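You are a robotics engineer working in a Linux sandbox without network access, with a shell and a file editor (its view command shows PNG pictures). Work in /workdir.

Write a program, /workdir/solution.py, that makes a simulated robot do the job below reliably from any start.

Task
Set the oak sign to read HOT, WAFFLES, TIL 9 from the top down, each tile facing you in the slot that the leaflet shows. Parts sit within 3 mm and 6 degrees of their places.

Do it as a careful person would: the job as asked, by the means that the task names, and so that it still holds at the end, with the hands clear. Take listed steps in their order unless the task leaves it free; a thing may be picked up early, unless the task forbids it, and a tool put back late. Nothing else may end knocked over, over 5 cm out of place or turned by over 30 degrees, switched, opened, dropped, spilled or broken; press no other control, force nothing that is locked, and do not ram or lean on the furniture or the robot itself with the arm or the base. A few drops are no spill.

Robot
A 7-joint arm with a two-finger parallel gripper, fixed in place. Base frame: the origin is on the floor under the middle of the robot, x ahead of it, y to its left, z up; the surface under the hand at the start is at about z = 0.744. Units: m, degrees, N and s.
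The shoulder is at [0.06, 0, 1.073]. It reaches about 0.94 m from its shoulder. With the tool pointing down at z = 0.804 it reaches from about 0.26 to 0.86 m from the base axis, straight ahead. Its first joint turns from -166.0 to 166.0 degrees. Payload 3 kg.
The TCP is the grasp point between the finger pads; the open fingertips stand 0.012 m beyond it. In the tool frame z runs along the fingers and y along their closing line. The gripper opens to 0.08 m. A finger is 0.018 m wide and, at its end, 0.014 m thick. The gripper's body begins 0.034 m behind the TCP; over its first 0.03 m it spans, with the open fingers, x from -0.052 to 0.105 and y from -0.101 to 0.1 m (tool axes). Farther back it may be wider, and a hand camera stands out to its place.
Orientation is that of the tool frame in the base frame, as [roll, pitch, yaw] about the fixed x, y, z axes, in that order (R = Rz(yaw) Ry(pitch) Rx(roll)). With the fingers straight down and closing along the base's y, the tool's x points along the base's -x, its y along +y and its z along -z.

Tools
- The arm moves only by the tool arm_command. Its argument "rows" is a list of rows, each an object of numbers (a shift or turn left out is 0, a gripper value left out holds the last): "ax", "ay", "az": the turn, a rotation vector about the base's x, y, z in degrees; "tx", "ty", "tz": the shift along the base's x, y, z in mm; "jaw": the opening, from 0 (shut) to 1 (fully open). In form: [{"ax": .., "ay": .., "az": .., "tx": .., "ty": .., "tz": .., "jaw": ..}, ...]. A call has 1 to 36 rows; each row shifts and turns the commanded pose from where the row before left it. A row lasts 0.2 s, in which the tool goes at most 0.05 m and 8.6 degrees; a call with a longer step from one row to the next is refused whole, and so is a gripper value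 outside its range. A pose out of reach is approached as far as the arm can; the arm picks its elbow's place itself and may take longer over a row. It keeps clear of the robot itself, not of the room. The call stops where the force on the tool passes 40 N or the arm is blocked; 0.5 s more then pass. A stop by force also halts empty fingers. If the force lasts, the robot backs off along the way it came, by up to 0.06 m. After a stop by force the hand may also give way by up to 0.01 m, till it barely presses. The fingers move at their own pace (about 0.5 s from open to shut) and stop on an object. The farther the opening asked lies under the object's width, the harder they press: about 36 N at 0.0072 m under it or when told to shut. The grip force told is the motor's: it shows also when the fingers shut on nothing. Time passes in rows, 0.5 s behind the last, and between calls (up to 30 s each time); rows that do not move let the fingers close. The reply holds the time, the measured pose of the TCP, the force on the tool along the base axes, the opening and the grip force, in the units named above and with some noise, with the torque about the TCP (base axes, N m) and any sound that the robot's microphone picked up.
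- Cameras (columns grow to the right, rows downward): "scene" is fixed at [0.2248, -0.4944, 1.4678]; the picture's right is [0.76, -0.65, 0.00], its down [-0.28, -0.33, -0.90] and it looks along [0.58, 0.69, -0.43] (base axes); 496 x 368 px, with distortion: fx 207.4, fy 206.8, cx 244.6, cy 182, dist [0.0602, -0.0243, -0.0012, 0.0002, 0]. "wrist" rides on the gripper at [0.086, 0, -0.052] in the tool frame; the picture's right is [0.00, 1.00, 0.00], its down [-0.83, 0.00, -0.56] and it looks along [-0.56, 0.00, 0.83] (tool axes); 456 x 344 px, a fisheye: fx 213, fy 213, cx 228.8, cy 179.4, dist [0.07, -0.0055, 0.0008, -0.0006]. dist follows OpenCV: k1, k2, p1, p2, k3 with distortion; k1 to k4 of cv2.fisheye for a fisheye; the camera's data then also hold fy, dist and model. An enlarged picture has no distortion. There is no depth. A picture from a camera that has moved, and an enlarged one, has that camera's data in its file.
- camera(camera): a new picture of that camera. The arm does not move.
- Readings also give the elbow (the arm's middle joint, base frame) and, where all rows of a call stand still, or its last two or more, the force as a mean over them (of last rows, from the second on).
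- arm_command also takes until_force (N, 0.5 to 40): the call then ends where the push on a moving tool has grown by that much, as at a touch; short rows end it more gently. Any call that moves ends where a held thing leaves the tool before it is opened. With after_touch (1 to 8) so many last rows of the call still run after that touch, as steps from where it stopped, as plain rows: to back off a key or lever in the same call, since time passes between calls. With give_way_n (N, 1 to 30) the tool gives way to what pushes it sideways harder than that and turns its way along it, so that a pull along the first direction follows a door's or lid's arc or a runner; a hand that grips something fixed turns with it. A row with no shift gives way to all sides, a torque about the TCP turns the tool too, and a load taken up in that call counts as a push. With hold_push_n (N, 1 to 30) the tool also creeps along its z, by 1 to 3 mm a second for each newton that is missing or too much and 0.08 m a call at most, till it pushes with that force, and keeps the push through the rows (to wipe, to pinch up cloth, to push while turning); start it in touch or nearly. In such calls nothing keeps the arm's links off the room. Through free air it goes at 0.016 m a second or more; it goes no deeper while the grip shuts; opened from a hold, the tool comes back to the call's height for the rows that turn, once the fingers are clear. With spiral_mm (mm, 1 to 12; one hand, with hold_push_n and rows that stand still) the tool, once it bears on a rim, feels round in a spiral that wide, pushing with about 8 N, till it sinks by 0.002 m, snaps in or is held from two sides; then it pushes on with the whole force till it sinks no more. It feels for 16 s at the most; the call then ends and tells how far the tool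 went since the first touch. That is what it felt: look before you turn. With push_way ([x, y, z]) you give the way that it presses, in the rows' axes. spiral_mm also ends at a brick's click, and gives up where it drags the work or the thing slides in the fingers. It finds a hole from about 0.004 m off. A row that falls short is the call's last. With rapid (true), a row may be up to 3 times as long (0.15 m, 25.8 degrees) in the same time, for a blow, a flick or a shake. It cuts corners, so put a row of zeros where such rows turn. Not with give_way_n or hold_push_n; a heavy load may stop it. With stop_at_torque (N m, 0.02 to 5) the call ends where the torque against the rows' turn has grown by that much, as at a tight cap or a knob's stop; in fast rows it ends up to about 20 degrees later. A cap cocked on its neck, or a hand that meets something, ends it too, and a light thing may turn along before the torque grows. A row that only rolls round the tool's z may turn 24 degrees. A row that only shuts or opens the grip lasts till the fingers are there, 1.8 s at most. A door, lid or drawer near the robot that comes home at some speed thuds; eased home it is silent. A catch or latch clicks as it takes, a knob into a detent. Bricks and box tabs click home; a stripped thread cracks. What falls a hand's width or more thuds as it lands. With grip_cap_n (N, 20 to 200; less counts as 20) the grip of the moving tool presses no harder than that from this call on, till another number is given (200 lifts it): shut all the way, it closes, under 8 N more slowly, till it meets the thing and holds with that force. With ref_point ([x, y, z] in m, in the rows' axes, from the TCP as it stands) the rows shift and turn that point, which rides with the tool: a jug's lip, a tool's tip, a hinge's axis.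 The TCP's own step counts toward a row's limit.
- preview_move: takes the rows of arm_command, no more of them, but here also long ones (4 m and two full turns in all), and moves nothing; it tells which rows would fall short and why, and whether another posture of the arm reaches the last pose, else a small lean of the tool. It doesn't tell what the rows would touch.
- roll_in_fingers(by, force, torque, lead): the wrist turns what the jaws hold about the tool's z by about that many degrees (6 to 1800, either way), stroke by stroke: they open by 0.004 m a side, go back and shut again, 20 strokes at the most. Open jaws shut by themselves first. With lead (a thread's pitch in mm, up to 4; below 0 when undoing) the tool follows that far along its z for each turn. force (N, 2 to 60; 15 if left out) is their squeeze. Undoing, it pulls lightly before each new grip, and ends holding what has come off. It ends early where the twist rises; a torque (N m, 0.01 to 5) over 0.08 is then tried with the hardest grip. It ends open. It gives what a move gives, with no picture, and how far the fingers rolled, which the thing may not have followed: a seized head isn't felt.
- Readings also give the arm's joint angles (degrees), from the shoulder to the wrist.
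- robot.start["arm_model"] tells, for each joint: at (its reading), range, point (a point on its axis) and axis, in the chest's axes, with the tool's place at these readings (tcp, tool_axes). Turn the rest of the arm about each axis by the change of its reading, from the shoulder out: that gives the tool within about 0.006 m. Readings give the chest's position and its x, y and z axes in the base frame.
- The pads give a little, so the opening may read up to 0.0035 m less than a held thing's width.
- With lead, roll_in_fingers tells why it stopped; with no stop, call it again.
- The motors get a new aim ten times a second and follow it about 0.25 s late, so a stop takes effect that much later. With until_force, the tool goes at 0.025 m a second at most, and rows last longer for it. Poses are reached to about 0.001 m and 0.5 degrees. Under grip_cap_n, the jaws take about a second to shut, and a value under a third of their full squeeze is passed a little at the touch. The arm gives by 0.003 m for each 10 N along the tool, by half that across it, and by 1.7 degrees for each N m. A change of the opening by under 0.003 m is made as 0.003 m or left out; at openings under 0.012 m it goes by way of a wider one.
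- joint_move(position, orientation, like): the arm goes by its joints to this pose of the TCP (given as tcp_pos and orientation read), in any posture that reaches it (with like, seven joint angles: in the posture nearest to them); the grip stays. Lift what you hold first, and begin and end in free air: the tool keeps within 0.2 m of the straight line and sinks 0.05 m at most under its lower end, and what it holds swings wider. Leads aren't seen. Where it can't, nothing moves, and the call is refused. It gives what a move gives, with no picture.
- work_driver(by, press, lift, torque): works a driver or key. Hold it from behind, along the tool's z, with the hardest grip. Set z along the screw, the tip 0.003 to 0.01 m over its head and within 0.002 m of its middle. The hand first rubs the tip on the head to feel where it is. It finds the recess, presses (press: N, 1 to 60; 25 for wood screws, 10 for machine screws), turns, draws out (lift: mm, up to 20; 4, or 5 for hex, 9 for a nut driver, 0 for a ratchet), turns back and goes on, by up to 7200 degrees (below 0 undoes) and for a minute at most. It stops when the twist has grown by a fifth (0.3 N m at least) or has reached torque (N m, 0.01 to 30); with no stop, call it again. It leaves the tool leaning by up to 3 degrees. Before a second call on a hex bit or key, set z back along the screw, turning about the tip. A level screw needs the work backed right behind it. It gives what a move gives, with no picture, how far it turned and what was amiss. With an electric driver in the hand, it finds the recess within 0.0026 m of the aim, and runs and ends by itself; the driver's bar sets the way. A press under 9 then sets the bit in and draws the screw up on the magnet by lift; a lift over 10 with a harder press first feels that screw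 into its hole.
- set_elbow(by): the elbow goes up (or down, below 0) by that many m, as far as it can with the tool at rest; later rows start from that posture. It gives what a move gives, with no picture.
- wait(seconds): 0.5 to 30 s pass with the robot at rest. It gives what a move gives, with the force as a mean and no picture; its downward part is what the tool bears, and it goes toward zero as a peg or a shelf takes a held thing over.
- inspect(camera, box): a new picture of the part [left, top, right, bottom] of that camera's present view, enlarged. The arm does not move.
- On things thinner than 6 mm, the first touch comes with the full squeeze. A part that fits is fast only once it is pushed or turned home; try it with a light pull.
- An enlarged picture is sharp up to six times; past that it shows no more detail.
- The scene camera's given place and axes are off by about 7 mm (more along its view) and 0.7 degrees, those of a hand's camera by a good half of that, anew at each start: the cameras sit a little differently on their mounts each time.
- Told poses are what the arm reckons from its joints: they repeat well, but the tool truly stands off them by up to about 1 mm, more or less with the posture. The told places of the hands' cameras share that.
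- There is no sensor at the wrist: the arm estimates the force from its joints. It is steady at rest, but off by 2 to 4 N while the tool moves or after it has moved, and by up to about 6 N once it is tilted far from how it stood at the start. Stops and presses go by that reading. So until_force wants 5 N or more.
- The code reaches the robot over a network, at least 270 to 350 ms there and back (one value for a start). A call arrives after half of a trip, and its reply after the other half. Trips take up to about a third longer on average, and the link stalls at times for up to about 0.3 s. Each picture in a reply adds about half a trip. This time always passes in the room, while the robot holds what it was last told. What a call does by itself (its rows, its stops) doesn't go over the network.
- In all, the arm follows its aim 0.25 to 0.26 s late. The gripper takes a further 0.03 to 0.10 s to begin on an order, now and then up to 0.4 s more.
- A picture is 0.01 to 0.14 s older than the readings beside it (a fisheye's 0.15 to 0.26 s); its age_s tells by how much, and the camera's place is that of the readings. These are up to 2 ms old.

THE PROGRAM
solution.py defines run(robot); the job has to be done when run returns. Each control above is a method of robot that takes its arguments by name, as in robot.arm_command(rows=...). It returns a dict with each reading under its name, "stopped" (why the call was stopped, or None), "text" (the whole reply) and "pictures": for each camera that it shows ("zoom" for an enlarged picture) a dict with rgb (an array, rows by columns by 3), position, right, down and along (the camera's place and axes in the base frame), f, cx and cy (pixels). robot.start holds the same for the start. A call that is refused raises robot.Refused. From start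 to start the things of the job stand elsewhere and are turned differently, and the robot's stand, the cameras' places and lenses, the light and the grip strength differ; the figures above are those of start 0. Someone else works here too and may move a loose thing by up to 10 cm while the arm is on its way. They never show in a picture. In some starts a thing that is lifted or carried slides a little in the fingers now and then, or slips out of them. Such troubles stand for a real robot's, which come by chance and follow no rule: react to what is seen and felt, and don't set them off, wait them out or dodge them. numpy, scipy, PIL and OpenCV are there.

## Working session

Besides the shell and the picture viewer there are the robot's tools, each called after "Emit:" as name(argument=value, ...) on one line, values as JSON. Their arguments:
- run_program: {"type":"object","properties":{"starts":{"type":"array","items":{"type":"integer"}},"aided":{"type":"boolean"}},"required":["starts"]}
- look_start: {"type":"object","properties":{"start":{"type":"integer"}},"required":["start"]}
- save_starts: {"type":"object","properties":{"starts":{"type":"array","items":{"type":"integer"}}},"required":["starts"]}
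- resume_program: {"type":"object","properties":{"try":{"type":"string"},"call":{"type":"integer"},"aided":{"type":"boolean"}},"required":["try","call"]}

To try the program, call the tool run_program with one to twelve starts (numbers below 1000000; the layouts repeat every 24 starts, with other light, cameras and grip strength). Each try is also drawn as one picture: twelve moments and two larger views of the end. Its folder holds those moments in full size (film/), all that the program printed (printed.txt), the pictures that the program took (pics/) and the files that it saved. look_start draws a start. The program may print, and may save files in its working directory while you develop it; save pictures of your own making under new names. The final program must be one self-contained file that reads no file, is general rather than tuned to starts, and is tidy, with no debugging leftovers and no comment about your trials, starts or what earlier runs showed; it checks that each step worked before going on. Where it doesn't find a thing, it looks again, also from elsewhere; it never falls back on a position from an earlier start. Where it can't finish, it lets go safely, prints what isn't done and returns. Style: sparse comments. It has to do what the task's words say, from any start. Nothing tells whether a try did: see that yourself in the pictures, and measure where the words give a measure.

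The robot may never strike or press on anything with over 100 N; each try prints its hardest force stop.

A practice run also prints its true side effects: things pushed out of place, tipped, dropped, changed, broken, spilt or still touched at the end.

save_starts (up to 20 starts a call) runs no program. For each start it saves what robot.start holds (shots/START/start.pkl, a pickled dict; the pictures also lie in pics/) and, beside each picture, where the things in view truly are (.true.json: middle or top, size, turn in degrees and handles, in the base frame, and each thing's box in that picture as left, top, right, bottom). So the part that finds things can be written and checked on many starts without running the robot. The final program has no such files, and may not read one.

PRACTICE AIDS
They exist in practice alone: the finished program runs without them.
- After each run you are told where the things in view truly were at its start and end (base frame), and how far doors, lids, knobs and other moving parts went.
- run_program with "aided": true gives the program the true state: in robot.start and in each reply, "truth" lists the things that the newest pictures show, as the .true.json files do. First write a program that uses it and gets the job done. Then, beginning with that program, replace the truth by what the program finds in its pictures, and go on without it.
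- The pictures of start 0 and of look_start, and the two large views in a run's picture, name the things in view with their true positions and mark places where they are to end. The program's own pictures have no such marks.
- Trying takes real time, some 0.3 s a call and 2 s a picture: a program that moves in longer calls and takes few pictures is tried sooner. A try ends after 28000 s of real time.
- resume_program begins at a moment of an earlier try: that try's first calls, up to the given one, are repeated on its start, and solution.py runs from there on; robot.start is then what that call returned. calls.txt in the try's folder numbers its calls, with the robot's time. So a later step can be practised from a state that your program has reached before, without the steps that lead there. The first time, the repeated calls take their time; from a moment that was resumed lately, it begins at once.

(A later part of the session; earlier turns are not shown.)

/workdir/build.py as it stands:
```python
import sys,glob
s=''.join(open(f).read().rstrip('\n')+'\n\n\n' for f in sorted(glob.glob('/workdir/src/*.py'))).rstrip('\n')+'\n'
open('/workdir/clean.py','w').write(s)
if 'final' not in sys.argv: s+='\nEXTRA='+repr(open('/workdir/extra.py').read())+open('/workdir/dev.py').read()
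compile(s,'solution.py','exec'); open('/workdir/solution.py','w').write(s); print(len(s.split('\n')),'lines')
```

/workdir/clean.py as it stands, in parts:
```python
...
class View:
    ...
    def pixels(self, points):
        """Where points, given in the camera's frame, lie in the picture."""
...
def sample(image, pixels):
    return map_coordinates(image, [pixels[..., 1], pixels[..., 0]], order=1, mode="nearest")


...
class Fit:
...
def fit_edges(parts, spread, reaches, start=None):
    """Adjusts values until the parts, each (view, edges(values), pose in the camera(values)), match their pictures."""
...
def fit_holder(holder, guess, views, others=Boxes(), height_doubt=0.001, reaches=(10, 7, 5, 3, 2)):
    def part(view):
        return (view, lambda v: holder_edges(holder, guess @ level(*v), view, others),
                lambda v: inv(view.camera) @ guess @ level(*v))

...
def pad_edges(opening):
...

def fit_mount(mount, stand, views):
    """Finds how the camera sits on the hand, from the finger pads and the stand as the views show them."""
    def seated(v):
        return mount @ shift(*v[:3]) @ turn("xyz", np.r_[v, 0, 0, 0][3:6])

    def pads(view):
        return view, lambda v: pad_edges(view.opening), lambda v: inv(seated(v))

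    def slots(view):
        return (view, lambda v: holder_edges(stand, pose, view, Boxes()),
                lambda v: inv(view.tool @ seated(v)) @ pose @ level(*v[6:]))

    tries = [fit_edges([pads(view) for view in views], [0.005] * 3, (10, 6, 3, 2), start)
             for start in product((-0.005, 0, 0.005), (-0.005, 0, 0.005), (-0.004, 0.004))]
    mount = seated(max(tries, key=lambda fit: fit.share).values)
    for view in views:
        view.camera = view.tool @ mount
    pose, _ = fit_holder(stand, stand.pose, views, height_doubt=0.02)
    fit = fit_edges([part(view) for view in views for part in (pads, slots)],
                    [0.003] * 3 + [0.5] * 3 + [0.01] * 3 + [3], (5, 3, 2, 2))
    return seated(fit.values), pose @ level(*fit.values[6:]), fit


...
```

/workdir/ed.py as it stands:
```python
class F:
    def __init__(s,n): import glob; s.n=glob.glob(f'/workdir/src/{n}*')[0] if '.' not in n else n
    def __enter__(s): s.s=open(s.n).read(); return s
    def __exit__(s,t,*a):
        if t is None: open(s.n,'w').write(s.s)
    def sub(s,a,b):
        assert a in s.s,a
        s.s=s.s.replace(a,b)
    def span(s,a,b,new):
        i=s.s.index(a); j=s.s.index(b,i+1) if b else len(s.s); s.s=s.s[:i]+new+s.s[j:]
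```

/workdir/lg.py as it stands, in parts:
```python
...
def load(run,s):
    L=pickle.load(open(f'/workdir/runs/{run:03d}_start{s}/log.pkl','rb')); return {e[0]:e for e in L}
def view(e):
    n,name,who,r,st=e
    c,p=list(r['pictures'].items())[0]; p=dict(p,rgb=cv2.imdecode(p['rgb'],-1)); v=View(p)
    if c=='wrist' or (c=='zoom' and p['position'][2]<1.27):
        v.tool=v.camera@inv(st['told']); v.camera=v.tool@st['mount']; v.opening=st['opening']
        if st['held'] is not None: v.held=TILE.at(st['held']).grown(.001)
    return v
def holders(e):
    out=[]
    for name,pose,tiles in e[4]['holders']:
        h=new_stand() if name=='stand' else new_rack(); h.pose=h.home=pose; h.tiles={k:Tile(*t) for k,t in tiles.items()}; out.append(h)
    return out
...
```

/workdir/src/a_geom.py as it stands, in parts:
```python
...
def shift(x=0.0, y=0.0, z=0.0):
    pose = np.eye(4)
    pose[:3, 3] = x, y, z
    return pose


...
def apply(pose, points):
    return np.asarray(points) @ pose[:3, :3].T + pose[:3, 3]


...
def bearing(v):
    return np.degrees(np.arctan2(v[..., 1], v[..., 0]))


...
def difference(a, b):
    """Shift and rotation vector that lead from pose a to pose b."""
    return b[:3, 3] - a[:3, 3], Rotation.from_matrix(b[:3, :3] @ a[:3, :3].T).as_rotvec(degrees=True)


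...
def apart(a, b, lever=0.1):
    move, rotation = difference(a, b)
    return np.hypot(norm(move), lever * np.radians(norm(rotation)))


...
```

View /workdir/pics/a.png

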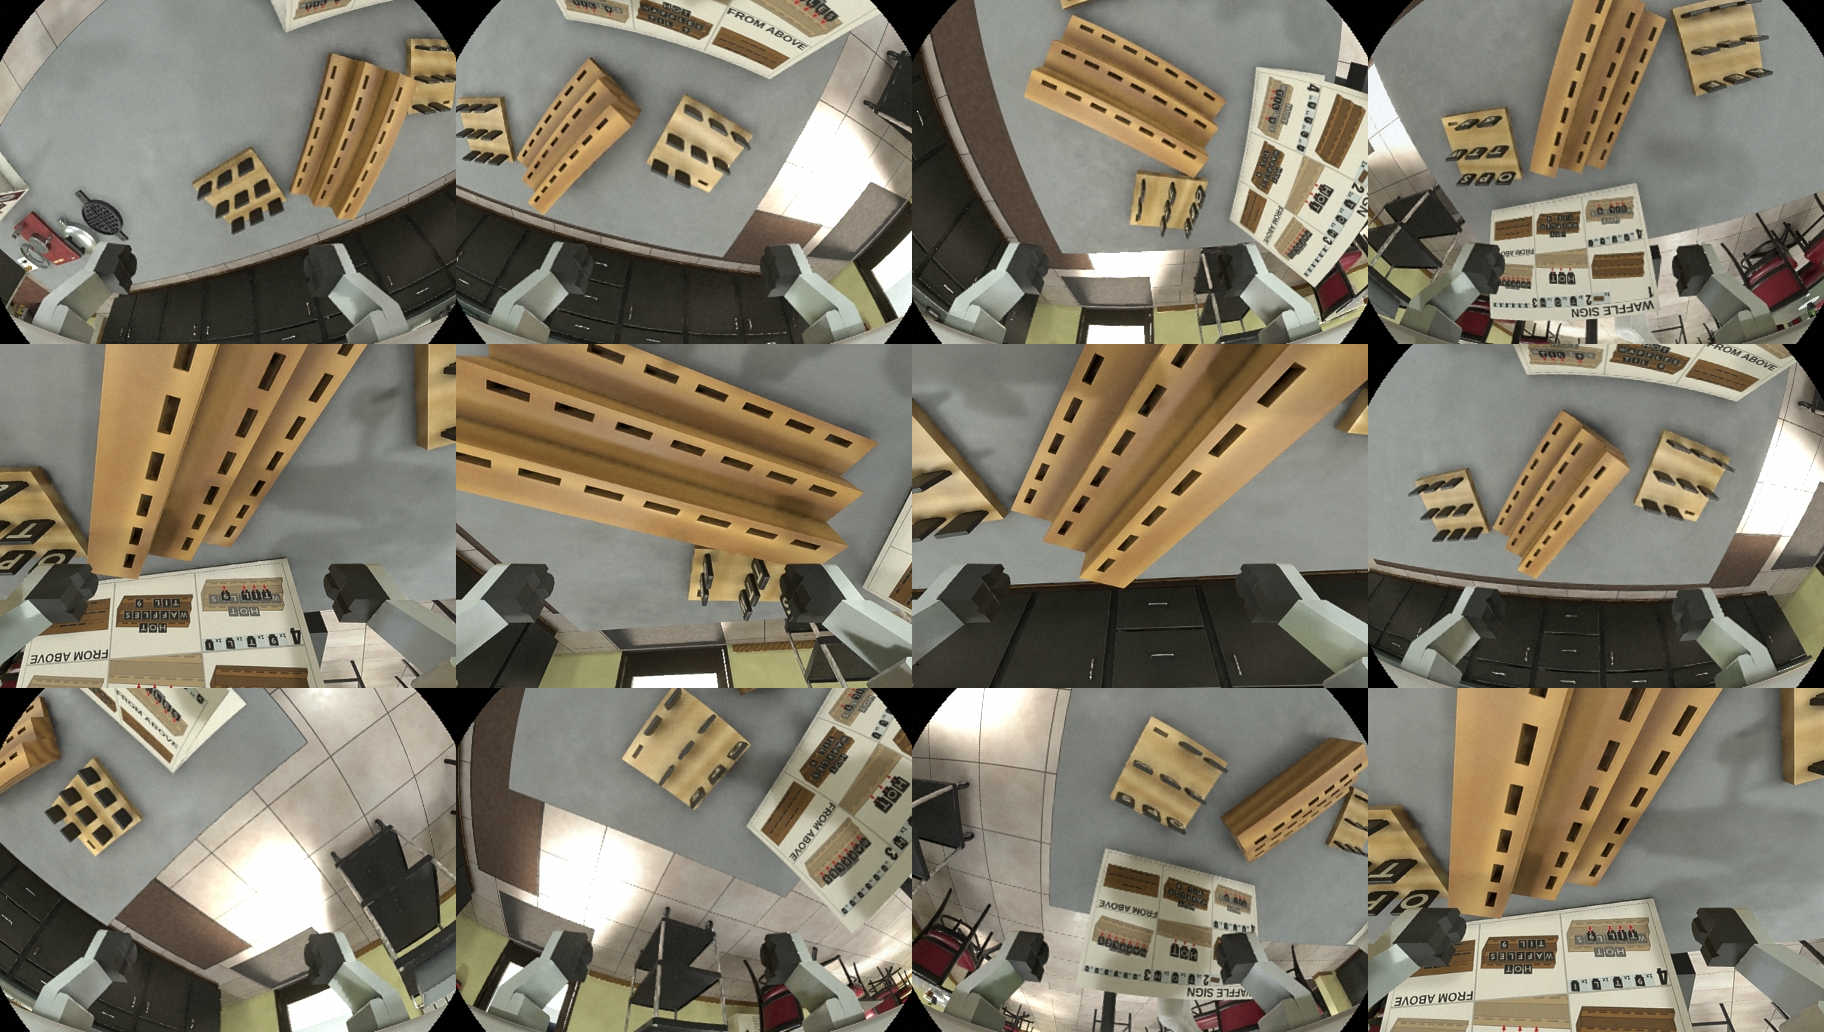

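```bash
cd /workdir && cat > t24.py <<'E'
from lg import *
import os
C={}
if os.path.exists('cal.pkl'): C=pickle.load(open('cal.pkl','rb'))
for f in sorted(glob.glob('runs/0*/log.pkl')):
    run,s=int(f[5:8]),int(f.split('start')[1].split('/')[0])
    if run<16 or s in C: continue
    L=load(run,s); E=[e for e in L.values() if e[1]=='inspect' and 'calibrate' in e[2]][:3]
    if len(E)==3: C[s]=(E,list(L.values())[-1][4]['mount'])
pickle.dump(C,open('cal.pkl','wb'))
for s,(E,m) in C.items():
    t=E[0][4]['told']; mv,w=difference(t,m); print(s,mv*1e3,w,end=' | ')
E
python t24.py; grep -h fit_mount runs/02[3456]*/out.txt | awk '{print $(NF-1)}' | sort | tr '\n' ' '
```

```text
0.49 0.53 0.53 0.53 0.54 0.56 0.58 0.94 0.96 0.96 0.96 0.96 0.96 0.96 0.96 0.96 0.96 0.96 0.97 0.97 0.97 0.97 0.97 0.97 0.97 0.97 0.97 0.97 0.97 0.97 0.97 0.97 0.97 0.97 0.97 0.97 0.97 0.97 0.98 0.98 0.98 0.98 0.98 0.98 0.98 0.98 0.98 0.98 0.98 0.98 0.98 0.98 0.99 0.99 Traceback (most recent call last):
  File "/workdir/t24.py", line 11, in <module>
    for s,(E,m) in C.items():
          ^^^^^
ValueError: too many values to unpack (expected 2)
```

```bash
cd /workdir && rm cal.pkl && sed -i 's/cal.pkl/cal2.pkl/g' t24.py && python t24.py; echo; grep fit_mount runs/0*/out.txt | awk '$(NF-1)<0.9' | cut -c1-130
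```

```text
0 [-2.53 -0.27  7.16] [-0.05 -0.56  0.01] | 12 [-1.67  4.42  0.49] [-0.1  -0.32  0.17] | 16 [-0.23  1.49 -1.21] [-0.1  -0.19  0.1 ] | 18 [4.5  0.23 6.13] [ 0.06 -0.12 -0.25] | 2 [-3.83 -0.88  1.32] [-0.18 -0.27 -0.19] | 23 [ 0.62  1.82 -3.15] [ 0.01  0.04 -0.29] | 3 [ 6.23  0.08 -7.37] [ 0.    0.41 -0.43] | 30 [-1.11  4.2  -1.3 ] [-0.14 -0.02  0.29] | 4 [ 1.29 -2.28  1.69] [-0.22  0.01 -0.08] | 46 [ 2.77  4.6  -5.87] [ 0.22 -0.01  0.24] | 1 [-1.06  3.59 -0.61] [ 0.12 -0.12 -0.  ] | 13 [-2.79  0.86 -4.58] [-0.1  -0.19 -0.01] | 19 [ 1.53 -1.75 -0.18] [-0.01 -0.06  0.14] | 20 [ 5.89 -0.75 -3.12] [ 0.31 -0.1  -0.27] | 25 [-0.26  5.09  0.39] [-0.29  0.07  0.25] | 9 [ 2.2  -1.77 -3.58] [ 0.02  0.21 -0.33] | 1000 [-0.87  1.1   2.48] [0.04 0.51 0.05] | 1001 [0.12 8.96 0.05] [0.4  0.01 0.36] | 1002 [2.11 0.76 1.53] [ 0.1   0.38 -0.05] | 1003 [-0.92  3.41 -2.13] [0.56 0.29 0.5 ] | 1004 [-1.61  1.21 -1.66] [-0.18  0.22  0.17] | 1005 [-4.4   2.42  2.99] [-0.03  0.14  0.02] | 1006 [-1.82  1.26  1.4 ] [ 0.34  0.6  -0.15] | 1007 [0.75 2.51 0.27] [ 0.06 -0.16  0.22] | 1008 [-3.66  2.14  3.99] [-0.13 -0.06 -0.05] | 1009 [ 2.55  3.93 -0.45] [-0.42 -0.04 -0.07] | 1010 [-1.23  3.66 -3.15] [-0.13  0.08 -0.02] | 1011 [4.13 6.12 0.24] [-0.15 -0.2   0.51] | 1012 [2.15 3.74 4.21] [ 0.29 -0.26  0.28] | 1013 [ 2.74  0.13 -2.63] [ 0.37 -0.06 -0.26] | 1014 [ 2.14  4.08 -7.86] [ 0.04 -0.19 -0.48] | 1015 [-1.78 -1.68  7.48] [-0.03 -0.14 -0.22] | 1016 [ 3.19  6.82 -2.93] [-0.04 -0.36  0.16] | 1017 [-0.48 -1.22  4.79] [-0.07  0.24  0.05] | 1018 [ 0.84  1.94 -2.13] [-0.43 -0.17 -0.21] | 1019 [-2.24  4.72  1.4 ] [ 0.24  0.01 -0.07] | 1020 [-2.55 -0.34  8.03] [ 0.28  0.31 -0.35] | 1021 [3.48 4.85 1.89] [-0.26  0.29 -0.08] | 1022 [-1.3   1.04  2.63] [ 0.02 -0.02 -0.47] | 1023 [-5.63  4.86  0.67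] [ 0.21 -0.39  0.05] | 1024 [ 2.71  4.77 -3.01] [ 0.24  0.33 -0.12] | 1025 [0.58 3.9  0.83] [0.07 0.09 0.01] | 1026 [ 3.78  4.19 -3.04] [ 0.62 -0.31  0.16] | 1027 [ 4.48  5.38 -3.29] [-0.08 -0.03  0.37] | 1028 [  0.22   3.33 -12.52] [ 0.28 -0.26  0.06] | 1029 [-3.61 -0.85  4.77] [ 0.33 -0.1   0.24] | 1030 [-2.68  2.99 -1.83] [ 0.08 -0.26 -0.11] | 1031 [ 1.85  2.89 -1.13] [-0.12  0.15  0.24] | 1032 [-2.05 -0.39 -1.94] [ 0.14 -0.01  0.11] | 79 [  9.88   2.37 -12.22] [ 0.24 -0.49  0.01] | 2033 [  3.03   2.9  -12.8 ] [-0.08  0.05  0.03] | 2034 [-2.35  1.33  1.73] [-0.36 -0.19 -0.19] | 2035 [4.1  1.64 0.1 ] [ 0.01  0.15 -0.04] | 2036 [-0.15  4.38  0.83] [-0.1  -0.15  0.06] | 2037 [-1.93  2.18  5.11] [-0.13 -0.04 -0.09] | 2038 [ 5.08  5.87 -2.68] [-0.02 -0.19 -0.26] | 2039 [-0.11 -0.54  6.04] [ 0.35 -0.06 -0.16] | 2040 [0. 0. 0.] [0. 0. 0.] | 2041 [ 2.35  0.56 -2.83] [-0.29  0.11 -0.01] | 2042 [ 2.7  -1.63 -0.06] [ 0.16  0.05 -0.46] | 7 [ 0.95  2.42 -0.61] [0.04 0.12 0.28] | 
runs/011_start57/out.txt:[18] fit_mount [ 81.4   0.  -52.8] (653.6,-658.0,770.8,94.5) 0.35 0.5s
runs/016_start3/out.txt:[14] fit_mount [ 93.1  -1.6 -58.1] (578.4,524.1,723.1,104.9) 0.38 0.4s
runs/018_start3/out.txt:[14] fit_mount [ 93.2  -2.1 -57.9] (577.7,526.2,723.5,105.0) 0.37 0.5s
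runs/022_start3/out.txt:[14] fit_mount [ 93.1  -2.  -58.1] (578.3,524.3,722.9,105.0) 0.37 0.5s
runs/025_start79/out.txt:[15] fit_mount [ 91.3   0.9 -61.5] (748.8,12.1,737.9,-93.8) 0.56 0.5s
runs/026_start2040/out.txt:[15] fit_mount [ 85.8  -0.6 -48.3] (749.9,11.9,741.4,-27.1) 0.53 0.4s
runs/026_start2040/out.txt:[29] fit_mount [ 86.1  -0.8 -47.9] (739.8,17.9,740.7,-27.0) 0.53 0.5s
runs/026_start2040/out.txt:[44] fit_mount [ 86.1  -1.  -47.8] (739.8,18.1,740.5,-26.9) 0.53 0.5s
runs/026_start2040/out.txt:[58] fit_mount [ 85.9  -0.3 -48.2] (750.0,12.0,741.3,-27.2) 0.54 0.4s
runs/026_start79/out.txt:[15] fit_mount [ 91.7  -2.  -60.9] (744.9,12.8,733.2,-92.9) 0.49 0.5s
runs/026_start79/out.txt:[30] fit_mount [ 91.4   0.9 -61.3] (748.7,7.9,738.7,-93.7) 0.58 0.5s
```

```bash
cd /workdir && cat > t25.py <<'E'
from lg import *
C=pickle.load(open('cal2.pkl','rb'))
for s in (2040,79,3):
    E,m=C[s]; V=[view(e) for e in E]; st=holders(E[0])[0]; mount=E[0][4]['told']
    for v in V:
        p,f=fit_holder(st,st.pose,[v],height_doubt=.02,reaches=(20,14,10,7,5,3,2)); print(s,p[:3,3]*1e3,bearing(p[:3,0]),f.share)
    seated=lambda v:mount@shift(*v[:3])
    T=[fit_edges([(v,lambda x,v=v:pad_edges(v.opening),lambda x:inv(seated(x))) for v in V],[.005]*3,(10,6,3,2),st0) for st0 in product((-.01,-.005,0,.005,.01),(-.01,-.005,0,.005,.01),(-.012,-.004,.004,.012))]
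    for f in sorted(T,key=lambda f:-f.share)[:40:4]: print('  ',f.values*1e3,round(f.share,2))
E
python t25.py
```

```text
2040 [754.39  25.78 745.95] -26.921805737311036 1.0
2040 [753.11  14.31 745.12] -26.958464289029855 0.9783080260303688
2040 [741.11  14.47 745.4 ] -26.820321436059743 0.9975186104218362
   [ 6.31  1.41 10.78] 0.9
   [ 1.98 -2.01  3.89] 0.54
   [-2.18 -5.32 -2.72] 0.43
   [-2.88 -5.88 -3.83] 0.4
   [  9.48 -11.87  -5.35] 0.34
   [  5.19 -12.26  -6.44] 0.29
   [ -6.5   -6.45 -13.04] 0.27
   [11.29  2.53 -2.74] 0.25
   [  5.19  -7.52 -13.45] 0.23
   [ 2.    8.09 10.75] 0.2
79 [742.64  11.3  736.11] -93.65859336646268 0.9781144781144782
79 [752.83  16.6  736.06] -93.53003533771705 0.9976580796252927
79 [742.05   8.53 736.41] -93.66935761970397 0.29791271347248577
   [  1.99  -0.42 -16.07] 0.95
   [  1.99  -0.42 -16.07] 0.95
   [-3.65  4.   -5.45] 0.38
   [-2.66  3.26 -7.31] 0.37
   [-5.06  7.28 -1.29] 0.29
   [  4.34   4.34 -16.11] 0.25
   [-10.8    8.36   9.46] 0.24
   [ 5.4  -9.54  5.31] 0.23
   [ -1.24 -10.69   4.33] 0.21
   [-11.76   3.    -5.12] 0.19
3 [578.61 519.05 730.15] 104.57880237576347 0.28952772073921973
3 [576.71 521.77 737.57] 108.94925484815128 0.18912529550827423
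3 [575.23 523.28 731.57] 104.61434130371026 1.0
   [ 0.86 -1.7  -9.28] 0.95
   [ -4.    -5.57 -18.14] 0.54
   [  5.33  -5.06 -17.8 ] 0.52
   [-6.12  4.1   3.99] 0.38
   [8.51 4.14 4.62] 0.37
   [ 0.93 -4.8  -4.61] 0.33
   [ 0.88 -5.02 12.84] 0.26
   [-9.35 -6.89 -9.96] 0.22
   [ 5.36 -0.76  2.6 ] 0.21
   [-3.61  7.27  2.64] 0.19
```

```bash
cd /workdir && cat > e1.py <<'E'
from ed import *
with F('b') as f:
    f.sub('''def fit_mount(''','''def likely_offsets(mount, views):
    """Shifts of the camera, in its own frame, that put the edges of the finger pads on edges in the views."""
    offsets = np.array(list(product(np.arange(-0.02, 0.0201, 0.001), repeat=3)))
    scores = 0.0
    for view in views:
        edges, light = pad_edges(view.opening)[::5], np.log(cv2.GaussianBlur(view.light, (0, 0), 1) + 10)
        bright, dark = (sample(light, view.pixels(apply(inv(mount), edges[:, :3] + side * edges[:, 6:9]) - offsets[:, None]))
                        for side in (0.0008, -0.0008))
        scores = scores + np.clip(bright - dark, -0.15, 0.15).sum(1)
    return offsets[np.argsort(-scores)[:12]]


def fit_mount(''')
    f.span('''    tries = [fit_edges([pads(view)''','''    fit = fit_edges([part(view) for view in views for part''','''    tries = [fit_edges([pads(view) for view in views], [0.005] * 3, (4, 3, 2), start) for start in likely_offsets(mount, views)]
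    mount = seated(max(tries, key=lambda fit: fit.share).values)
    for view in views:
        view.camera = view.tool @ mount
    guesses = [stand.pose @ shift(*offset) for offset in product((-0.01, 0, 0.01), repeat=3)]
    pose, _ = max((fit_holder(stand, guess, views, height_doubt=0.02) for guess in guesses), key=lambda found: found[1].share)
''')
E
python e1.py; python build.py; cat > t25.py <<'E'
from lg import *
import sys
C=pickle.load(open('cal2.pkl','rb'))
for s in list(C)[int(sys.argv[1])::2]:
    E,m=C[s]; V=[view(e) for e in E]; st=holders(E[0])[0]; mount=E[0][4]['told']; t=time.time()
    m2,p,f=fit_mount(mount,st,V); print(s,f'{f.share:.2f} {apart(m,m2)*1e3:.1f} {time.time()-t:.0f}s',end=' | ')
E
(OMP_NUM_THREADS=1 python t25.py 0 > d1.txt & OMP_NUM_THREADS=1 python t25.py 1 > d2.txt; wait; cat d1.txt d2.txt)
```

```text
2112 lines
0 0.97 0.0 4s | 16 0.98 0.0 4s | 2 0.97 0.0 4s | 3 0.96 0.4 3s | 4 0.98 0.0 3s | 1 0.99 0.0 4s | 19 0.98 0.0 4s | 25 0.98 0.0 4s | 1000 0.97 0.0 4s | 1002 0.96 0.0 4s | 1004 0.97 0.0 3s | 1006 0.97 0.0 4s | 1008 0.97 0.0 4s | 1010 0.98 0.0 4s | 1012 0.97 0.0 3s | 1014 0.98 0.0 4s | 1016 0.98 0.0 4s | 1018 0.96 0.0 4s | 1020 0.97 0.0 4s | 1022 0.97 0.0 4s | 1024 0.98 0.0 4s | 1026 0.97 0.0 4s | 1028 0.98 0.0 3s | 1030 0.96 0.0 3s | 1032 0.97 0.0 3s | 2033 0.99 0.0 3s | 2035 0.98 0.0 4s | 2037 0.97 0.0 4s | 2039 0.96 0.0 3s | 2041 0.98 0.0 3s | 7 0.98 0.0 3s | 12 0.96 0.0 4s | 18 0.97 0.0 4s | 23 0.96 0.0 4s | 30 0.98 0.0 3s | 46 0.96 0.0 3s | 13 0.98 0.0 3s | 20 0.98 0.0 4s | 9 0.98 0.0 4s | 1001 0.98 0.0 4s | 1003 0.98 0.0 4s | 1005 0.98 0.0 3s | 1007 0.97 0.0 4s | 1009 0.96 0.0 4s | 1011 0.96 0.0 4s | 1013 0.97 0.0 3s | 1015 0.96 0.0 4s | 1017 0.97 0.0 3s | 1019 0.97 0.0 4s | 1021 0.97 0.0 4s | 1023 0.98 0.0 3s | 1025 0.98 0.0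 3s | 1027 0.99 0.0 4s | 1029 0.98 0.0 4s | 1031 0.96 0.0 4s | 79 0.96 0.2 4s | 2034 0.97 0.0 3s | 2036 0.97 0.0 4s | 2038 0.94 0.0 4s | 2040 0.97 12.7 4s | 2042 0.97 0.0 3s | 
```

```bash
cd /workdir && wc -l src/*.py && cat src/c_arm.py && cat src/e_plan.py
```

```text
   377 src/a_geom.py
   555 src/b_vision.py
   126 src/c_arm.py
   307 src/d_scene.py
   348 src/e_plan.py
   315 src/f_job.py
  2028 total
# ---------------------------------------------------------------- the arm

ROW_KEYS = ("tx", "ty", "tz", "ax", "ay", "az")
ZOOM = 130  # half the side of an enlarged picture, in pixels


def eased(path):
    """Poses along a fine path, a row apart, that start and stop gently."""
    steps = [difference(a, b) for a, b in zip(path, path[1:])]
    lengths = np.cumsum([0] + [max(norm(move) / 0.042, norm(rotation) / 7.7, 1e-9) for move, rotation in steps])
    rows = np.arange(int(lengths[-1]) + 3)
    paces = np.cumsum(np.minimum(np.minimum(rows, rows[::-1]) + 1, 3))
    places = np.interp(paces[:-1] / paces[-1] * lengths[-1], lengths, range(len(path)))
    return [path[0], *(blend(path[int(k)], path[int(k) + 1], k % 1) for k in places), path[-1]]


class Arm:
    def __init__(self, robot):
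        self.robot = robot
        self.note(robot.start)
        self.aim = self.pose
        self.lens = View(robot.start["pictures"]["wrist"], self.pose)
        self.told_mount = self.mount = inv(self.pose) @ self.lens.camera
        self.held = None  # pose of the held tile in the tool's frame
        self.left_at = None  # pose in which a tile was last known to be, once it is out of the hand

    def note(self, reply):
        self.reading, self.opening = reply, reply["width"]
        self.pose = shift(*reply["tcp_pos"]) @ turn("xyz", reply["orientation"])
        self.force = np.array(reply["ft_force"])

    def load(self):
        return Boxes() if self.held is None else TILE.at(self.held)

    def follow(self, path, step=0.045, rest=0, opening=None, **options):
        """Goes straight from pose to pose; False if it was stopped."""
        rows = []
        for goal in path:
            move, rotation = difference(self.aim, goal)
            count = int(np.ceil(max(norm(move) / step, norm(rotation) / 8, 0.1)))
            rows += [dict(zip(ROW_KEYS, (np.r_[1000 * move, rotation] / count).tolist())) for _ in range(count)]
            self.aim = goal
        rows += [{"tz": 0} for _ in range(rest)]
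        if opening is not None:
            rows[0]["jaw"] = opening / FULL_OPENING
        for first in range(0, len(rows), 36):
            self.note(self.robot.arm_command(rows=rows[first:first + 36], **options))
            if self.reading["stopped"]:
                break
        arrived = not self.reading["stopped"]
        self.aim = blend(self.aim, self.pose, 0.3 if arrived and apart(self.aim, self.pose) < 0.003 else 1)
        if self.held is not None and self.opening < 0.003:
            self.left_at, self.held = self.pose @ self.held, None
            raise Trouble("a tile slipped out of the fingers")
        return arrived

    def move(self, path, **options):
        if not self.follow(path, **options):
            raise Trouble(f"the arm was {self.reading['stopped'].split(';')[0]}")

    def rise(self, height):
        """Goes up, at first slowly and straight."""
        low = [shift(z=z) @ self.aim for z in (0.005, 0.011, 0.018) if z < height]
        self.move([*low, *within_reach(shift(z=height) @ self.aim)])

    def grip(self, opening):
        self.follow([], rest=1, opening=opening)

    def set_down(self, goal):
        """Comes down gently, to the goal or till the held tile touches."""
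        for _ in range(2):
            if self.follow([goal], step=0.002, until_force=6):
                break

    def let_go(self, opening, height):
        self.left_at, self.held = self.pose @ self.held, None
        self.grip(min(opening, FULL_OPENING))
        self.rise(height)

    def route(self, goal, obstacles, lowest, opening):
        """The lowest clear way up, round and down to the goal."""
        shape = hand(self.opening) + fingers(opening or self.opening) + self.load().grown(0.006)
        a, b = polar(self.aim), polar(goal)
        for height, inmost in product(np.arange(lowest, lowest + 0.35, 0.015), (1.0, 0.6)):
            ends = np.array([a, b])
            ends[:, 2] = np.maximum(ends[:, 2], height)
            fine = np.linspace(*ends, 81)
            fine[:, 1] -= np.maximum(fine[:, 1] - inmost, 0) * np.sin(np.linspace(0, np.pi, 81))
            path = within_reach(from_polar(fine))
            if all(clearance(path[::skip], shape, obstacles, leeway=4).min() >= 0.015 for skip in (10, 1)):
                return [*eased(path), goal]
        raise Trouble("there is no clear way for the arm")

    def travel(self, goal, obstacles, lowest, opening=None):
        path = self.route(goal, obstacles, lowest, opening)
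        if opening is not None and opening > self.opening + 0.01:
            self.move(path[:1])
        self.move(path, rest=1, opening=opening)

    def raise_elbow(self, in_free_air):
        """Brings the elbow back over the arm if it has drifted to one side."""
        joints = np.array(self.reading["joint angles"])
        if abs(joints[2]) < 35 and norm(self.reading["elbow"] - Posture(self.pose[None]).elbow[0]) < 0.05:
            return
        like = [float(azimuth(self.pose[:3, 3])), *(joints * [0, 1, 0, 1, 0, 1, 1])[1:].tolist()]
        by_joints = partial(self.robot.joint_move, position=self.reading["tcp_pos"],
                            orientation=self.reading["orientation"], like=like)
        for way in [by_joints] * in_free_air + [partial(self.robot.set_elbow, by=0.1)]:
            with suppress(self.robot.Refused):
                self.note(way())
                break
        self.aim = self.pose

    def look(self, at=None, zoom=ZOOM):
        """A picture from the hand: the whole of it, or enlarged round a point."""
        if at is None:
            view = View(self.robot.camera(camera="wrist")["pictures"]["wrist"])
        else:
            middle = self.lens.pixels(apply(inv(self.pose @ self.mount), at))
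            x, y = np.clip(middle, zoom, np.array(self.lens.light.shape[::-1]) - zoom).astype(int).tolist()
            view = View(self.robot.inspect(camera="wrist", box=[x - zoom, y - zoom, x + zoom, y + zoom])["pictures"]["zoom"])
        view.tool, view.opening, view.held = view.camera @ inv(self.told_mount), self.opening, self.load().grown(0.001)
        view.camera = view.tool @ self.mount
        return view


# ---------------------------------------------------------------- planning

CLEAR, TIGHT = 0.0025, 0.0008  # room to leave round the hand, and round the fingers at a loose tile
PLAY = 0.008  # by which the fingers open round a thing
REGRIP_COST, OUT_OF_REACH_COST = 7.0, 25.0


def ranked(choices):
    costs, poses = zip(*sorted(choices, key=lambda choice: choice[0]))
    return np.array(costs), np.array(poses)


# Tool poses in a tile's frame: the side of the camera, the tilt, the shift along the tile, and the depth of the grip.
TILTS = (0, 8, -8, 16, -16, 23, -23, 30, -30)
GRASP_COSTS, GRASPS = ranked(
    ((tilt / 14) ** 2 + abs(along) / 8 + ((20 - deep) / 7) ** 2,
     shift(along / 1000, 0, TILE_HEIGHT - deep / 1000) @ turn("y", tilt) @ shift(z=FINGERTIP) @ turn("z", side) @ DOWN)
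    for side, tilt, along, deep in product((0, 180), TILTS, (0, 6, -6), (20, 16, 13, 11)))

# Poses in which a tile is let go, in its seat's frame. Leaning forward and only part of the way in, it keeps
# the hand off the rows above. The last is kept for a tile that sits badly in the fingers.
ENTRY_COSTS, ENTRIES = ranked(
    ((lean / 6) ** 2 + ((11 - deep) / 5) ** 2, shift(z=TAB - deep / 2000) @ turn("x", lean) @ shift(z=-deep / 2000))
    for lean, deep in ((0, 11), (3, 11), (3, 8), (6, 7), (6, 5), (8, 5), (9, 3.5)))

# Grips across the stand's top tier, in the stand's frame.
STAND_GRIPS = np.array([shift(x, 0.05, 0.088) @ turn("y", tilt) @ shift(z=FINGERTIP) @ turn("z", side) @ DOWN
                        for x, tilt, side in product((0, 0.066, -0.066, 0.125, -0.125), (0, 15, -15), (0, 180))])
TIER = 0.05

# A slanting grip across a lying tile's width, in its frame, with which it can be stood up.
LYING = shift(z=TILE_THICK / 2) @ turn("x", -90) @ inv(TILE_MIDDLE)
RAISING_GRASP = shift(0, -0.013, 0.046) @ turn("x", 63) @ turn("z", 90) @ DOWN
DRAG_OPENING = 0.012


def tipped(tilt):
    """The tool pose, tilted about its closing line, in which the fingertips' lower edge is at the origin."""
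    return turn("y", tilt) @ shift(-0.009 * np.sign(tilt), 0, FINGERTIP) @ DOWN


def over(pose):
    """A level frame at a lying tile's middle, with y along the tile."""
    return level(*middle_of(pose), bearing(pose[:3, 2]) + 90)


def flat_grasps(pose, yaws):
    return np.array([over(pose) @ level(0, 0, -0.001, yaw) @ tipped(tilt) for yaw in yaws for tilt in (0, 27, -27)])


def loose_grasps(pose):
    """Costs, tool poses and openings for taking a tile however it lies: across its width, faces or length."""
    if pose[2, 2] > 0.95:
        yield GRASP_COSTS, pose @ GRASPS, PICK_OPENING
    holds = ([(0, 0, z) for z in (0.046, 0.035, 0.022)],
             [(x, 0, z) for x in (-0.009, 0, 0.009) for z in (0.049, 0.034, 0.02)] + [(0, 0, 0.008)],
             [(x, 0, TILE_HEIGHT / 2) for x in (0, 0.007, -0.007)])
    for axis, points in enumerate(holds):
        for levelled in ((1, 0.5, 0) if abs(pose[2, axis]) > 0.05 else (1,)):
            for askew, side in product((0, 18, -18), (1, -1)):
                closing = side * apply(turn("z", askew), unit(pose[:3, axis] * [1, 1, levelled]))
                misfit = np.degrees(np.arccos(min(abs(closing @ pose[:3, axis]), 1)))
                if misfit > 30 or abs(closing[2]) > 0.6:
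                    continue
                upright = np.eye(4)
                ahead = unit(np.cross(closing, [0, 0, -1]))
                upright[:3, :3] = np.c_[ahead, closing, np.cross(ahead, closing)]
                extent = width(inv(upright) @ pose)
                for play in (0.012, 0.005):
                    choices = []
                    for tilt, point, deep in product((0, 15, -15, 27, -27, 39, -39, 47, -47), points, (0.002, 0.007)):
                        lowest = FINGERTIP * np.cos(np.radians(tilt)) + 0.009 * np.sin(np.radians(abs(tilt)))
                        tool = shift(*apply(pose, point)) @ shift(z=lowest - deep) @ upright @ turn("y", tilt)
                        off_middle = 40 * norm(np.subtract(point, TILE_MIDDLE[:3, 3]))
                        choices.append(((tilt / 40) ** 2 + (misfit / 10) ** 2 + off_middle + 0.012 / play - 100 * deep, tool))
                    yield *ranked(choices), min(extent + play, FULL_OPENING)


def tries(tool, failed):
    return sum(apart(tool, other, 0.03) < 0.015 for other in failed)


def from_above(held):
    """Whether a tile is held as it has to be for a slot: by its faces and from its top."""
    return width(held) < 0.02 and held[2, 2] < -0.6


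def headroom(held):
    """How far the hand stays above the table if the held tile is stood on it."""
    return hand(FULL_OPENING).at(inv(held)).bottom() if held[2, 2] < -0.2 else 0.0


def effort(tools, opening, obstacles, clear=CLEAR):
    """The cost of taking tool poses and coming down to them; infinite where it cannot be done."""
    flat = tools.reshape(-1, 4, 4)
    shape = (PALM + CAMERA).grown(CLEAR - clear) + fingers(opening)
    ok = clearance(flat, shape, obstacles) >= clear
    ok[ok] = clearance(shift(z=0.02) @ flat[ok], shape, obstacles) >= clear
    costs = np.full(len(flat), np.inf)
    posture = Posture(flat[ok])
    costs[ok] = 50 * np.maximum(posture.stretch - 0.685, 0) + 0.1 * np.maximum(abs(posture.roll) - 150, 0)
    return costs.reshape(tools.shape[:-2])


def varied(costs, tools):
    """The cheapest choice for each way that the tool can point."""
    chosen = {}
    for k in np.argsort(costs)[:np.isfinite(costs).sum()]:
        chosen.setdefault(tuple(np.round(tools[k, 0, [0, 2]], 2)), k)
    return costs[list(chosen.values())], tools[list(chosen.values())]


@cache
def sign_entries(target):
    """Costs and tool poses in the stand's frame, by entry and grasp, that keep clear of the finished sign."""
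    stand = new_stand()
    stand.tiles = WANTED
    tools = stand.seat(target) @ ENTRIES[:-1, None] @ GRASPS
    room = hand(TILE_THICK + PLAY).gap(tools.reshape(-1, 4, 4), stand.boxes(target)).reshape(tools.shape[:2])
    return np.where(room >= CLEAR + 0.0005, ENTRY_COSTS[:-1, None], np.inf), tools


class Planner:
    """Chooses grips, slots and places; it moves nothing."""

    def __init__(self, scene):
        self.scene, self.stand = scene, scene.stand

    def pick_costs(self, holder, slot, facing):
        tools = holder.pose @ holder.seat(slot, facing) @ GRASPS
        return GRASP_COSTS + effort(tools, PICK_OPENING, self.scene.obstacles(holder, slot))

    def setting_costs(self, target):
        """By grasp, the cost of setting a tile into a slot of the sign."""
        if target is None:
            return np.zeros(len(GRASPS))
        costs, tools = sign_entries(target)
        costs, ok = costs.copy(), np.isfinite(costs)
        costs[ok] += effort(self.stand.pose @ tools[ok], TILE_THICK + PLAY, self.scene.obstacles(self.stand, target))
        return costs.min(0)

    def entry(self, holder, slot, facing, held):
        """The pose in its holder's frame in which to let the held tile go, or None."""
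        poses = holder.seat(slot, facing) @ ENTRIES
        for obstacles in (self.scene.obstacles(holder, slot).grown(slack) for slack in (0, -0.0015)):
            costs = ENTRY_COSTS + effort(holder.pose @ poses @ inv(held), TILE_THICK + PLAY, obstacles)
            if np.isfinite(costs.min()):
                return poses[costs.argmin()]
        return None

    def parking_places(self, target):
        """Free slots from which a tile could be taken to the target, each with the cost of that."""
        onward = self.setting_costs(target)
        places = [(holder, slot, facing) for holder in self.scene.holders for slot in range(7 if holder is self.stand else 9)
                  for facing in FACINGS if slot not in holder.tiles and not (holder is self.stand and slot in WANTED)]
        costs = {place: (self.pick_costs(*place) + onward).min() + 2 * (place[0] is self.stand) for place in places}
        return {place: cost for place, cost in costs.items() if np.isfinite(cost)}

    def parking_costs(self, places, grasps):
        """By place and grasp, the cost of standing a tile there."""
        return np.reshape([cost + effort(holder.pose @ holder.seat(slot, facing) @ ENTRIES[0] @ grasps, TILE_THICK + PLAY,
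                                         self.scene.obstacles(holder, slot).grown(0.002))
                           for (holder, slot, facing), cost in places.items()], (len(places), len(grasps)))

    def parking(self, held, target, near):
        places = self.parking_places(target)
        costs = self.parking_costs(places, inv(held)[None])[:, 0]
        costs += [5 * norm(apply(holder.pose, holder.mouths[slot]) - near) for holder, slot, _ in places]
        return list(places)[costs.argmin()] if np.isfinite(costs.min(initial=np.inf)) else None

    def loose_grasp(self, pose, failed, slack):
        """The tool pose and opening for a loose tile, if possible such that it can be stood up; or None."""
        obstacles = self.scene.ground() + self.scene.dark().grown(-slack) + TILE.at(pose)
        best, least = None, np.inf
        for costs, tools, opening in loose_grasps(pose):
            for cost, tool in zip(costs + effort(tools, opening, obstacles, clear=TIGHT), tools):
                if cost < least:
                    held = squared(inv(tool) @ pose)
                    cost += 5 * tries(tool, failed)
                    cost += 0 if from_above(held) else np.interp(headroom(held), (0.004, 0.005, 0.018), (6, 3, 2))
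                if cost < least:
                    best, least = (tool, opening), cost
        return best

    def drag(self, pose, failed):
        """Tool poses, from and to, that draw a loose tile along under the fingertips to where it can be gripped; or None."""
        ground = self.scene.ground()
        obstacles, middle = ground + self.scene.dark(), middle_of(pose)
        ways = np.r_[square(0.03, 0.01).reshape(-1, 3), square(0.16, 0.02).reshape(-1, 3)]
        grid = np.array([(*way, yaw) for way in ways for yaw in range(-60, 61, 15)])
        grid = grid[abs(ground.top(middle + grid[:, :3]) - ground.top(middle)) < 0.002]
        moves = np.array([[level(*middle + share * way[:3], share * way[3]) for share in (1, 0.75, 0.5, 0.25)]
                          for way in grid]) @ shift(*-middle)
        room = min(TILE.gap(pose[None], obstacles)[0], 0) - 0.002
        free = (TILE.gap((moves @ pose).reshape(-1, 4, 4), obstacles) > room).reshape(-1, 4).all(1)
        free &= self.scene.inside_table(middle + grid[:, :3]) > min(self.scene.inside_table(middle) - 0.01, 0.01)
        grid, moves = grid[free], moves[free]
        costs = 30 * norm(grid * [1, 1, 1, 0.0007], axis=1) + np.hstack(
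            [3 * abs(tools[:, 2, 0]) + effort(moves[:, :1] @ tools, opening, obstacles.grown([0.003, 0.003, 0]), TIGHT)
             for tools, opening in ((flat_grasps(pose, (90, 270)), 0.05), (flat_grasps(pose, (0, 180)), 0.07))]).min(1)
        press_costs, presses = ranked(
            (abs(tilt) / 15 + 100 * abs(along), over(pose) @ level(0, along, 0.004, yaw) @ tipped(tilt))
            for along, yaw, tilt in product((0, 0.016, -0.016), range(0, 360, 15), (0, 15, -15, 27, -27, 39, -39)))
        press_costs = press_costs + effort(presses, DRAG_OPENING, obstacles, TIGHT)
        press_costs, presses = press_costs[np.isfinite(press_costs)], presses[np.isfinite(press_costs)]
        press_costs += [tries(tool, failed) for tool in presses]
        for k in np.argsort(costs)[:min(np.isfinite(costs).sum(), 300)]:
            total = press_costs + effort(moves[k][:, None] @ presses, DRAG_OPENING, obstacles, TIGHT).max(0)
            if np.isfinite(total).any():
                return presses[total.argmin()], moves[k, 0] @ presses[total.argmin()]
        return None

    def on_table(self, held, near, rests, retakes):
        """The tool pose that sets the held tile on the free table, where one of the retakes can follow; or None.

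        The rests are costs and poses of the tile, and the retakes are tool poses, both relative to the place.
        """
        scene = self.scene
        spots = square(0.8, 0.025).reshape(-1, 3) + [*SHOULDER[:2], scene.table]
        room = np.minimum(scene.around().distance(spots).min(1), scene.inside_table(spots) + 0.005)
        usable = (room > 0.045) & (radius(spots) > 0.37) & (radius(spots) < 0.78)
        places = shifts(spots[usable])[:, None] @ [turn("z", yaw) for yaw in range(0, 360, 20)]
        costs = (2 * norm(spots - near, axis=1) + 60 * np.maximum(0.08 - room, 0) + 20 * np.maximum(radius(spots) - 0.65, 0))[usable, None]
        obstacles = scene.around().grown(0.008) + scene.table_box()
        again = effort(places[:, :, None] @ retakes, 0.06, obstacles, TIGHT).min(2, initial=10)
        costs = (costs + again + (np.roll(again, 1, axis=1) + np.roll(again, -1, axis=1)) / 4).ravel()
        opening = min(width(held) + 2 * PLAY, FULL_OPENING)
        rest_costs, rests = ranked((cost, shift(z=-(TILE + fingers(opening).at(inv(held))).at(pose).bottom()) @ pose)
                                   for cost, pose in rests)
        best, least = None, np.inf
        for batch in np.array_split(np.argsort(costs), 40):
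            if costs[batch].min(initial=np.inf) < least:
                tools = places.reshape(-1, 1, 4, 4)[batch] @ rests @ inv(held)
                outward = dot(unit(tools[..., :2, 3]), tools[..., :2, 2])
                total = costs[batch, None] + rest_costs + (1 + outward) ** 2 + effort(shift(z=0.001) @ tools, opening, obstacles, TIGHT)
                if total.min() < least:
                    best, least = tools.reshape(-1, 4, 4)[total.argmin()], total.min()
        return best

    def standing(self, held, near):
        return self.on_table(held, near, [(0, np.eye(4))], GRASPS[:2]) if headroom(held) > 0.004 else None

    def laying(self, held, near):
        rests = [((lean / 20) ** 2, turn(axis, lean) @ LYING @ turn("z", side))
                 for axis, lean, side in product("xy", (0, 20, -20, 40, -40, 65, -65, 85, -85), (0, 180))]
        return self.on_table(held, near, rests, [LYING @ RAISING_GRASP])

    def handles(self, holder):
        """Costs, tool poses in the holder's frame and the opening for sliding it by its top tier or by a tile."""
        if holder is self.stand:
            ok = hand(TIER + PLAY).gap(STAND_GRIPS, holder.boxes()) >= CLEAR
            return 4 * abs(STAND_GRIPS[ok, 0, 2]), STAND_GRIPS[ok], TIER + PLAY
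        choices = [varied(np.where(hand(PICK_OPENING).gap(holder.seat(slot) @ GRASPS, holder.boxes(slot)) >= CLEAR,
                                   GRASP_COSTS / 2, np.inf), holder.seat(slot) @ GRASPS)
                   for slot, tile in holder.tiles.items() if tile.letter != "?"]
        costs, tools = map(np.concatenate, zip(*choices, (GRASP_COSTS[:0], GRASPS[:0])))
        return costs, tools, PICK_OPENING

    def slide(self, holder, uses, homeward=False, room_for=(), ignoring=None):
        """The handle, opening and goal of a slide that is worth making; or None.

        Each use holds the costs and tool poses, in the holder's frame, of the ways to do one step; the first is due now.
        Room is made for one of the shapes in room_for.
        """
        scene, heavy = self.scene, holder is self.stand
        homeward = homeward and apart(holder.pose, holder.home) > 0.022
        others = scene.around(holder, ignoring)
        obstacles = others + scene.table_box()

        def drawbacks(poses, total, slack=0.0, limit=np.inf):
            if homeward:
                total = total + [800 * max(apart(pose, holder.home) - 0.006, 0) for pose in poses]
            if room_for:
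                gaps = [shape.gap(inv(poses), holder.boxes().grown([0.02, 0.02, 0])) for shape in room_for]
                total = total + 40 * (np.max(gaps, axis=0) < CLEAR)
            for rank, (costs, tools) in enumerate(uses):
                hopeful = total < limit
                costs = costs - costs.min(initial=OUT_OF_REACH_COST)
                costs = costs + effort(poses[hopeful, None] @ tools, PICK_OPENING, obstacles.grown(slack))
                total[hopeful] += np.minimum(costs.min(1, initial=np.inf), OUT_OF_REACH_COST if rank else 200)
            return total

        least = drawbacks(holder.pose[None], np.zeros(1))[0] - (12 if heavy else 4)
        grip_costs, grips, opening = self.handles(holder)
        grip_costs = grip_costs + effort(holder.pose @ grips, opening, obstacles)
        if least <= 0 or not np.isfinite(grip_costs).any():
            return None
        short = homeward or heavy and not room_for
        moves = shifts((square(0.084, 0.012) if short else square(0.15, 0.015)).reshape(-1, 3))
        start = level(*(holder.home if homeward else holder.pose)[:3, 3], bearing(holder.home[:3, 0]))
        turns = [turn("z", yaw) for yaw in (range(-27, 28, 9) if heavy else (-21, 0, 21))]
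        goals = (moves[:, None] @ start @ turns).reshape(-1, 4, 4)
        room = min(holder.body.gap(holder.pose[None], others)[0] - 0.001, 0.008)
        goals = goals[(holder.body.gap(goals, others) >= room) & (scene.inside_table(goals[:, :3, 3]) > 0.06)]
        lever = 0.55 * norm(holder.body.halves[-1, :2])  # of the table's drag against a turn
        ways = (goals - holder.pose)[:, :3, 3]
        swings = lever * np.radians(wrap(bearing(goals[:, :3, 0]) - bearing(holder.pose[:3, 0])))
        lengths = np.hypot(norm(ways, axis=1), swings)
        costs = drawbacks(goals, (60 if heavy else 15) * lengths + 2 * (abs(swings) > 0.005), 0.006, least)
        best = None
        for k in np.argsort(costs):
            if costs[k] >= least:
                break
            poses = np.array([blend(holder.pose, goals[k], share) for share in (0.25, 0.5, 0.75, 1)])
            twist = np.cross(grips[:, :3, 3] @ holder.pose[:3, :3].T, ways[k])[:, 2] - lever * swings[k]
            total = (costs[k] + grip_costs + (twist / (0.05 * lengths[k] + 1e-9)) ** 2
                     + effort(poses[:, None] @ grips, opening, obstacles).max(0))
            if total.min() < least and holder.body.gap(poses, others).min() >= room:
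                best, least = (grips[total.argmin()], opening, goals[k]), total.min()
        return best

    def slide_away(self, holder, pose, opening):
        """A slide that leaves room for the hand at a loose tile; or None."""
        tools = flat_grasps(pose, range(0, 360, 30 if opening == DRAG_OPENING else 90))
        tools = tools[np.isfinite(effort(tools, opening, self.scene.around(holder), TIGHT))]
        carries_it = holder.body.at(holder.pose).top(middle_of(pose)) > 0
        shapes = [hand(0.07).at(tool) for tool in tools]
        return self.slide(holder, [], room_for=shapes) if shapes and not carries_it else None

    def uses(self, holder, moves):
        if holder is self.stand:
            entries = [sign_entries(target) for _, _, target in moves if target is not None]
            return [varied((costs + GRASP_COSTS).ravel(), tools.reshape(-1, 4, 4)) for costs, tools in entries]
        uses = []
        for slot, target in (move[1:] for move in moves if move[0] is holder):
            tools = holder.seat(slot, holder.tiles[slot].facing) @ GRASPS
            ok = hand(PICK_OPENING).gap(tools, holder.boxes(slot)) >= CLEAR
            uses.append(varied(np.where(ok, GRASP_COSTS + np.minimum(self.setting_costs(target), REGRIP_COST), np.inf), tools))
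        return uses

    def slide_for(self, holder, moves, ignoring=None):
        """A slide that the moves need. A holder goes back when it is done with, a rack before its last handle is taken."""
        uses = self.uses(holder, moves)
        homeward = not uses
        if len(uses) == 1 and holder is not self.stand:
            staying = [holder.seat(slot) for slot in holder.tiles if not any(move[:2] == (holder, slot) for move in moves)]
            handles = np.array([pose @ np.reshape(staying, (-1, 1, 4, 4)) @ GRASPS[:2] for pose in (holder.pose, holder.home)])
            homeward = not np.isfinite(effort(handles, PICK_OPENING, self.scene.around(holder)).max(0)).any()
        return self.slide(holder, uses, homeward, ignoring=ignoring)

    def slide_aside(self, other, holder, moves):
        """A slide that takes another holder out of the way of the slide that this one needs; or None."""
        needed = self.slide_for(holder, moves, ignoring=other)
        if needed is None:
            return None
        way = holder.body.at(blend(holder.pose, needed[2], 0.5)) + holder.body.at(needed[2])
        return self.slide(other, self.uses(other, moves), room_for=[way])
```

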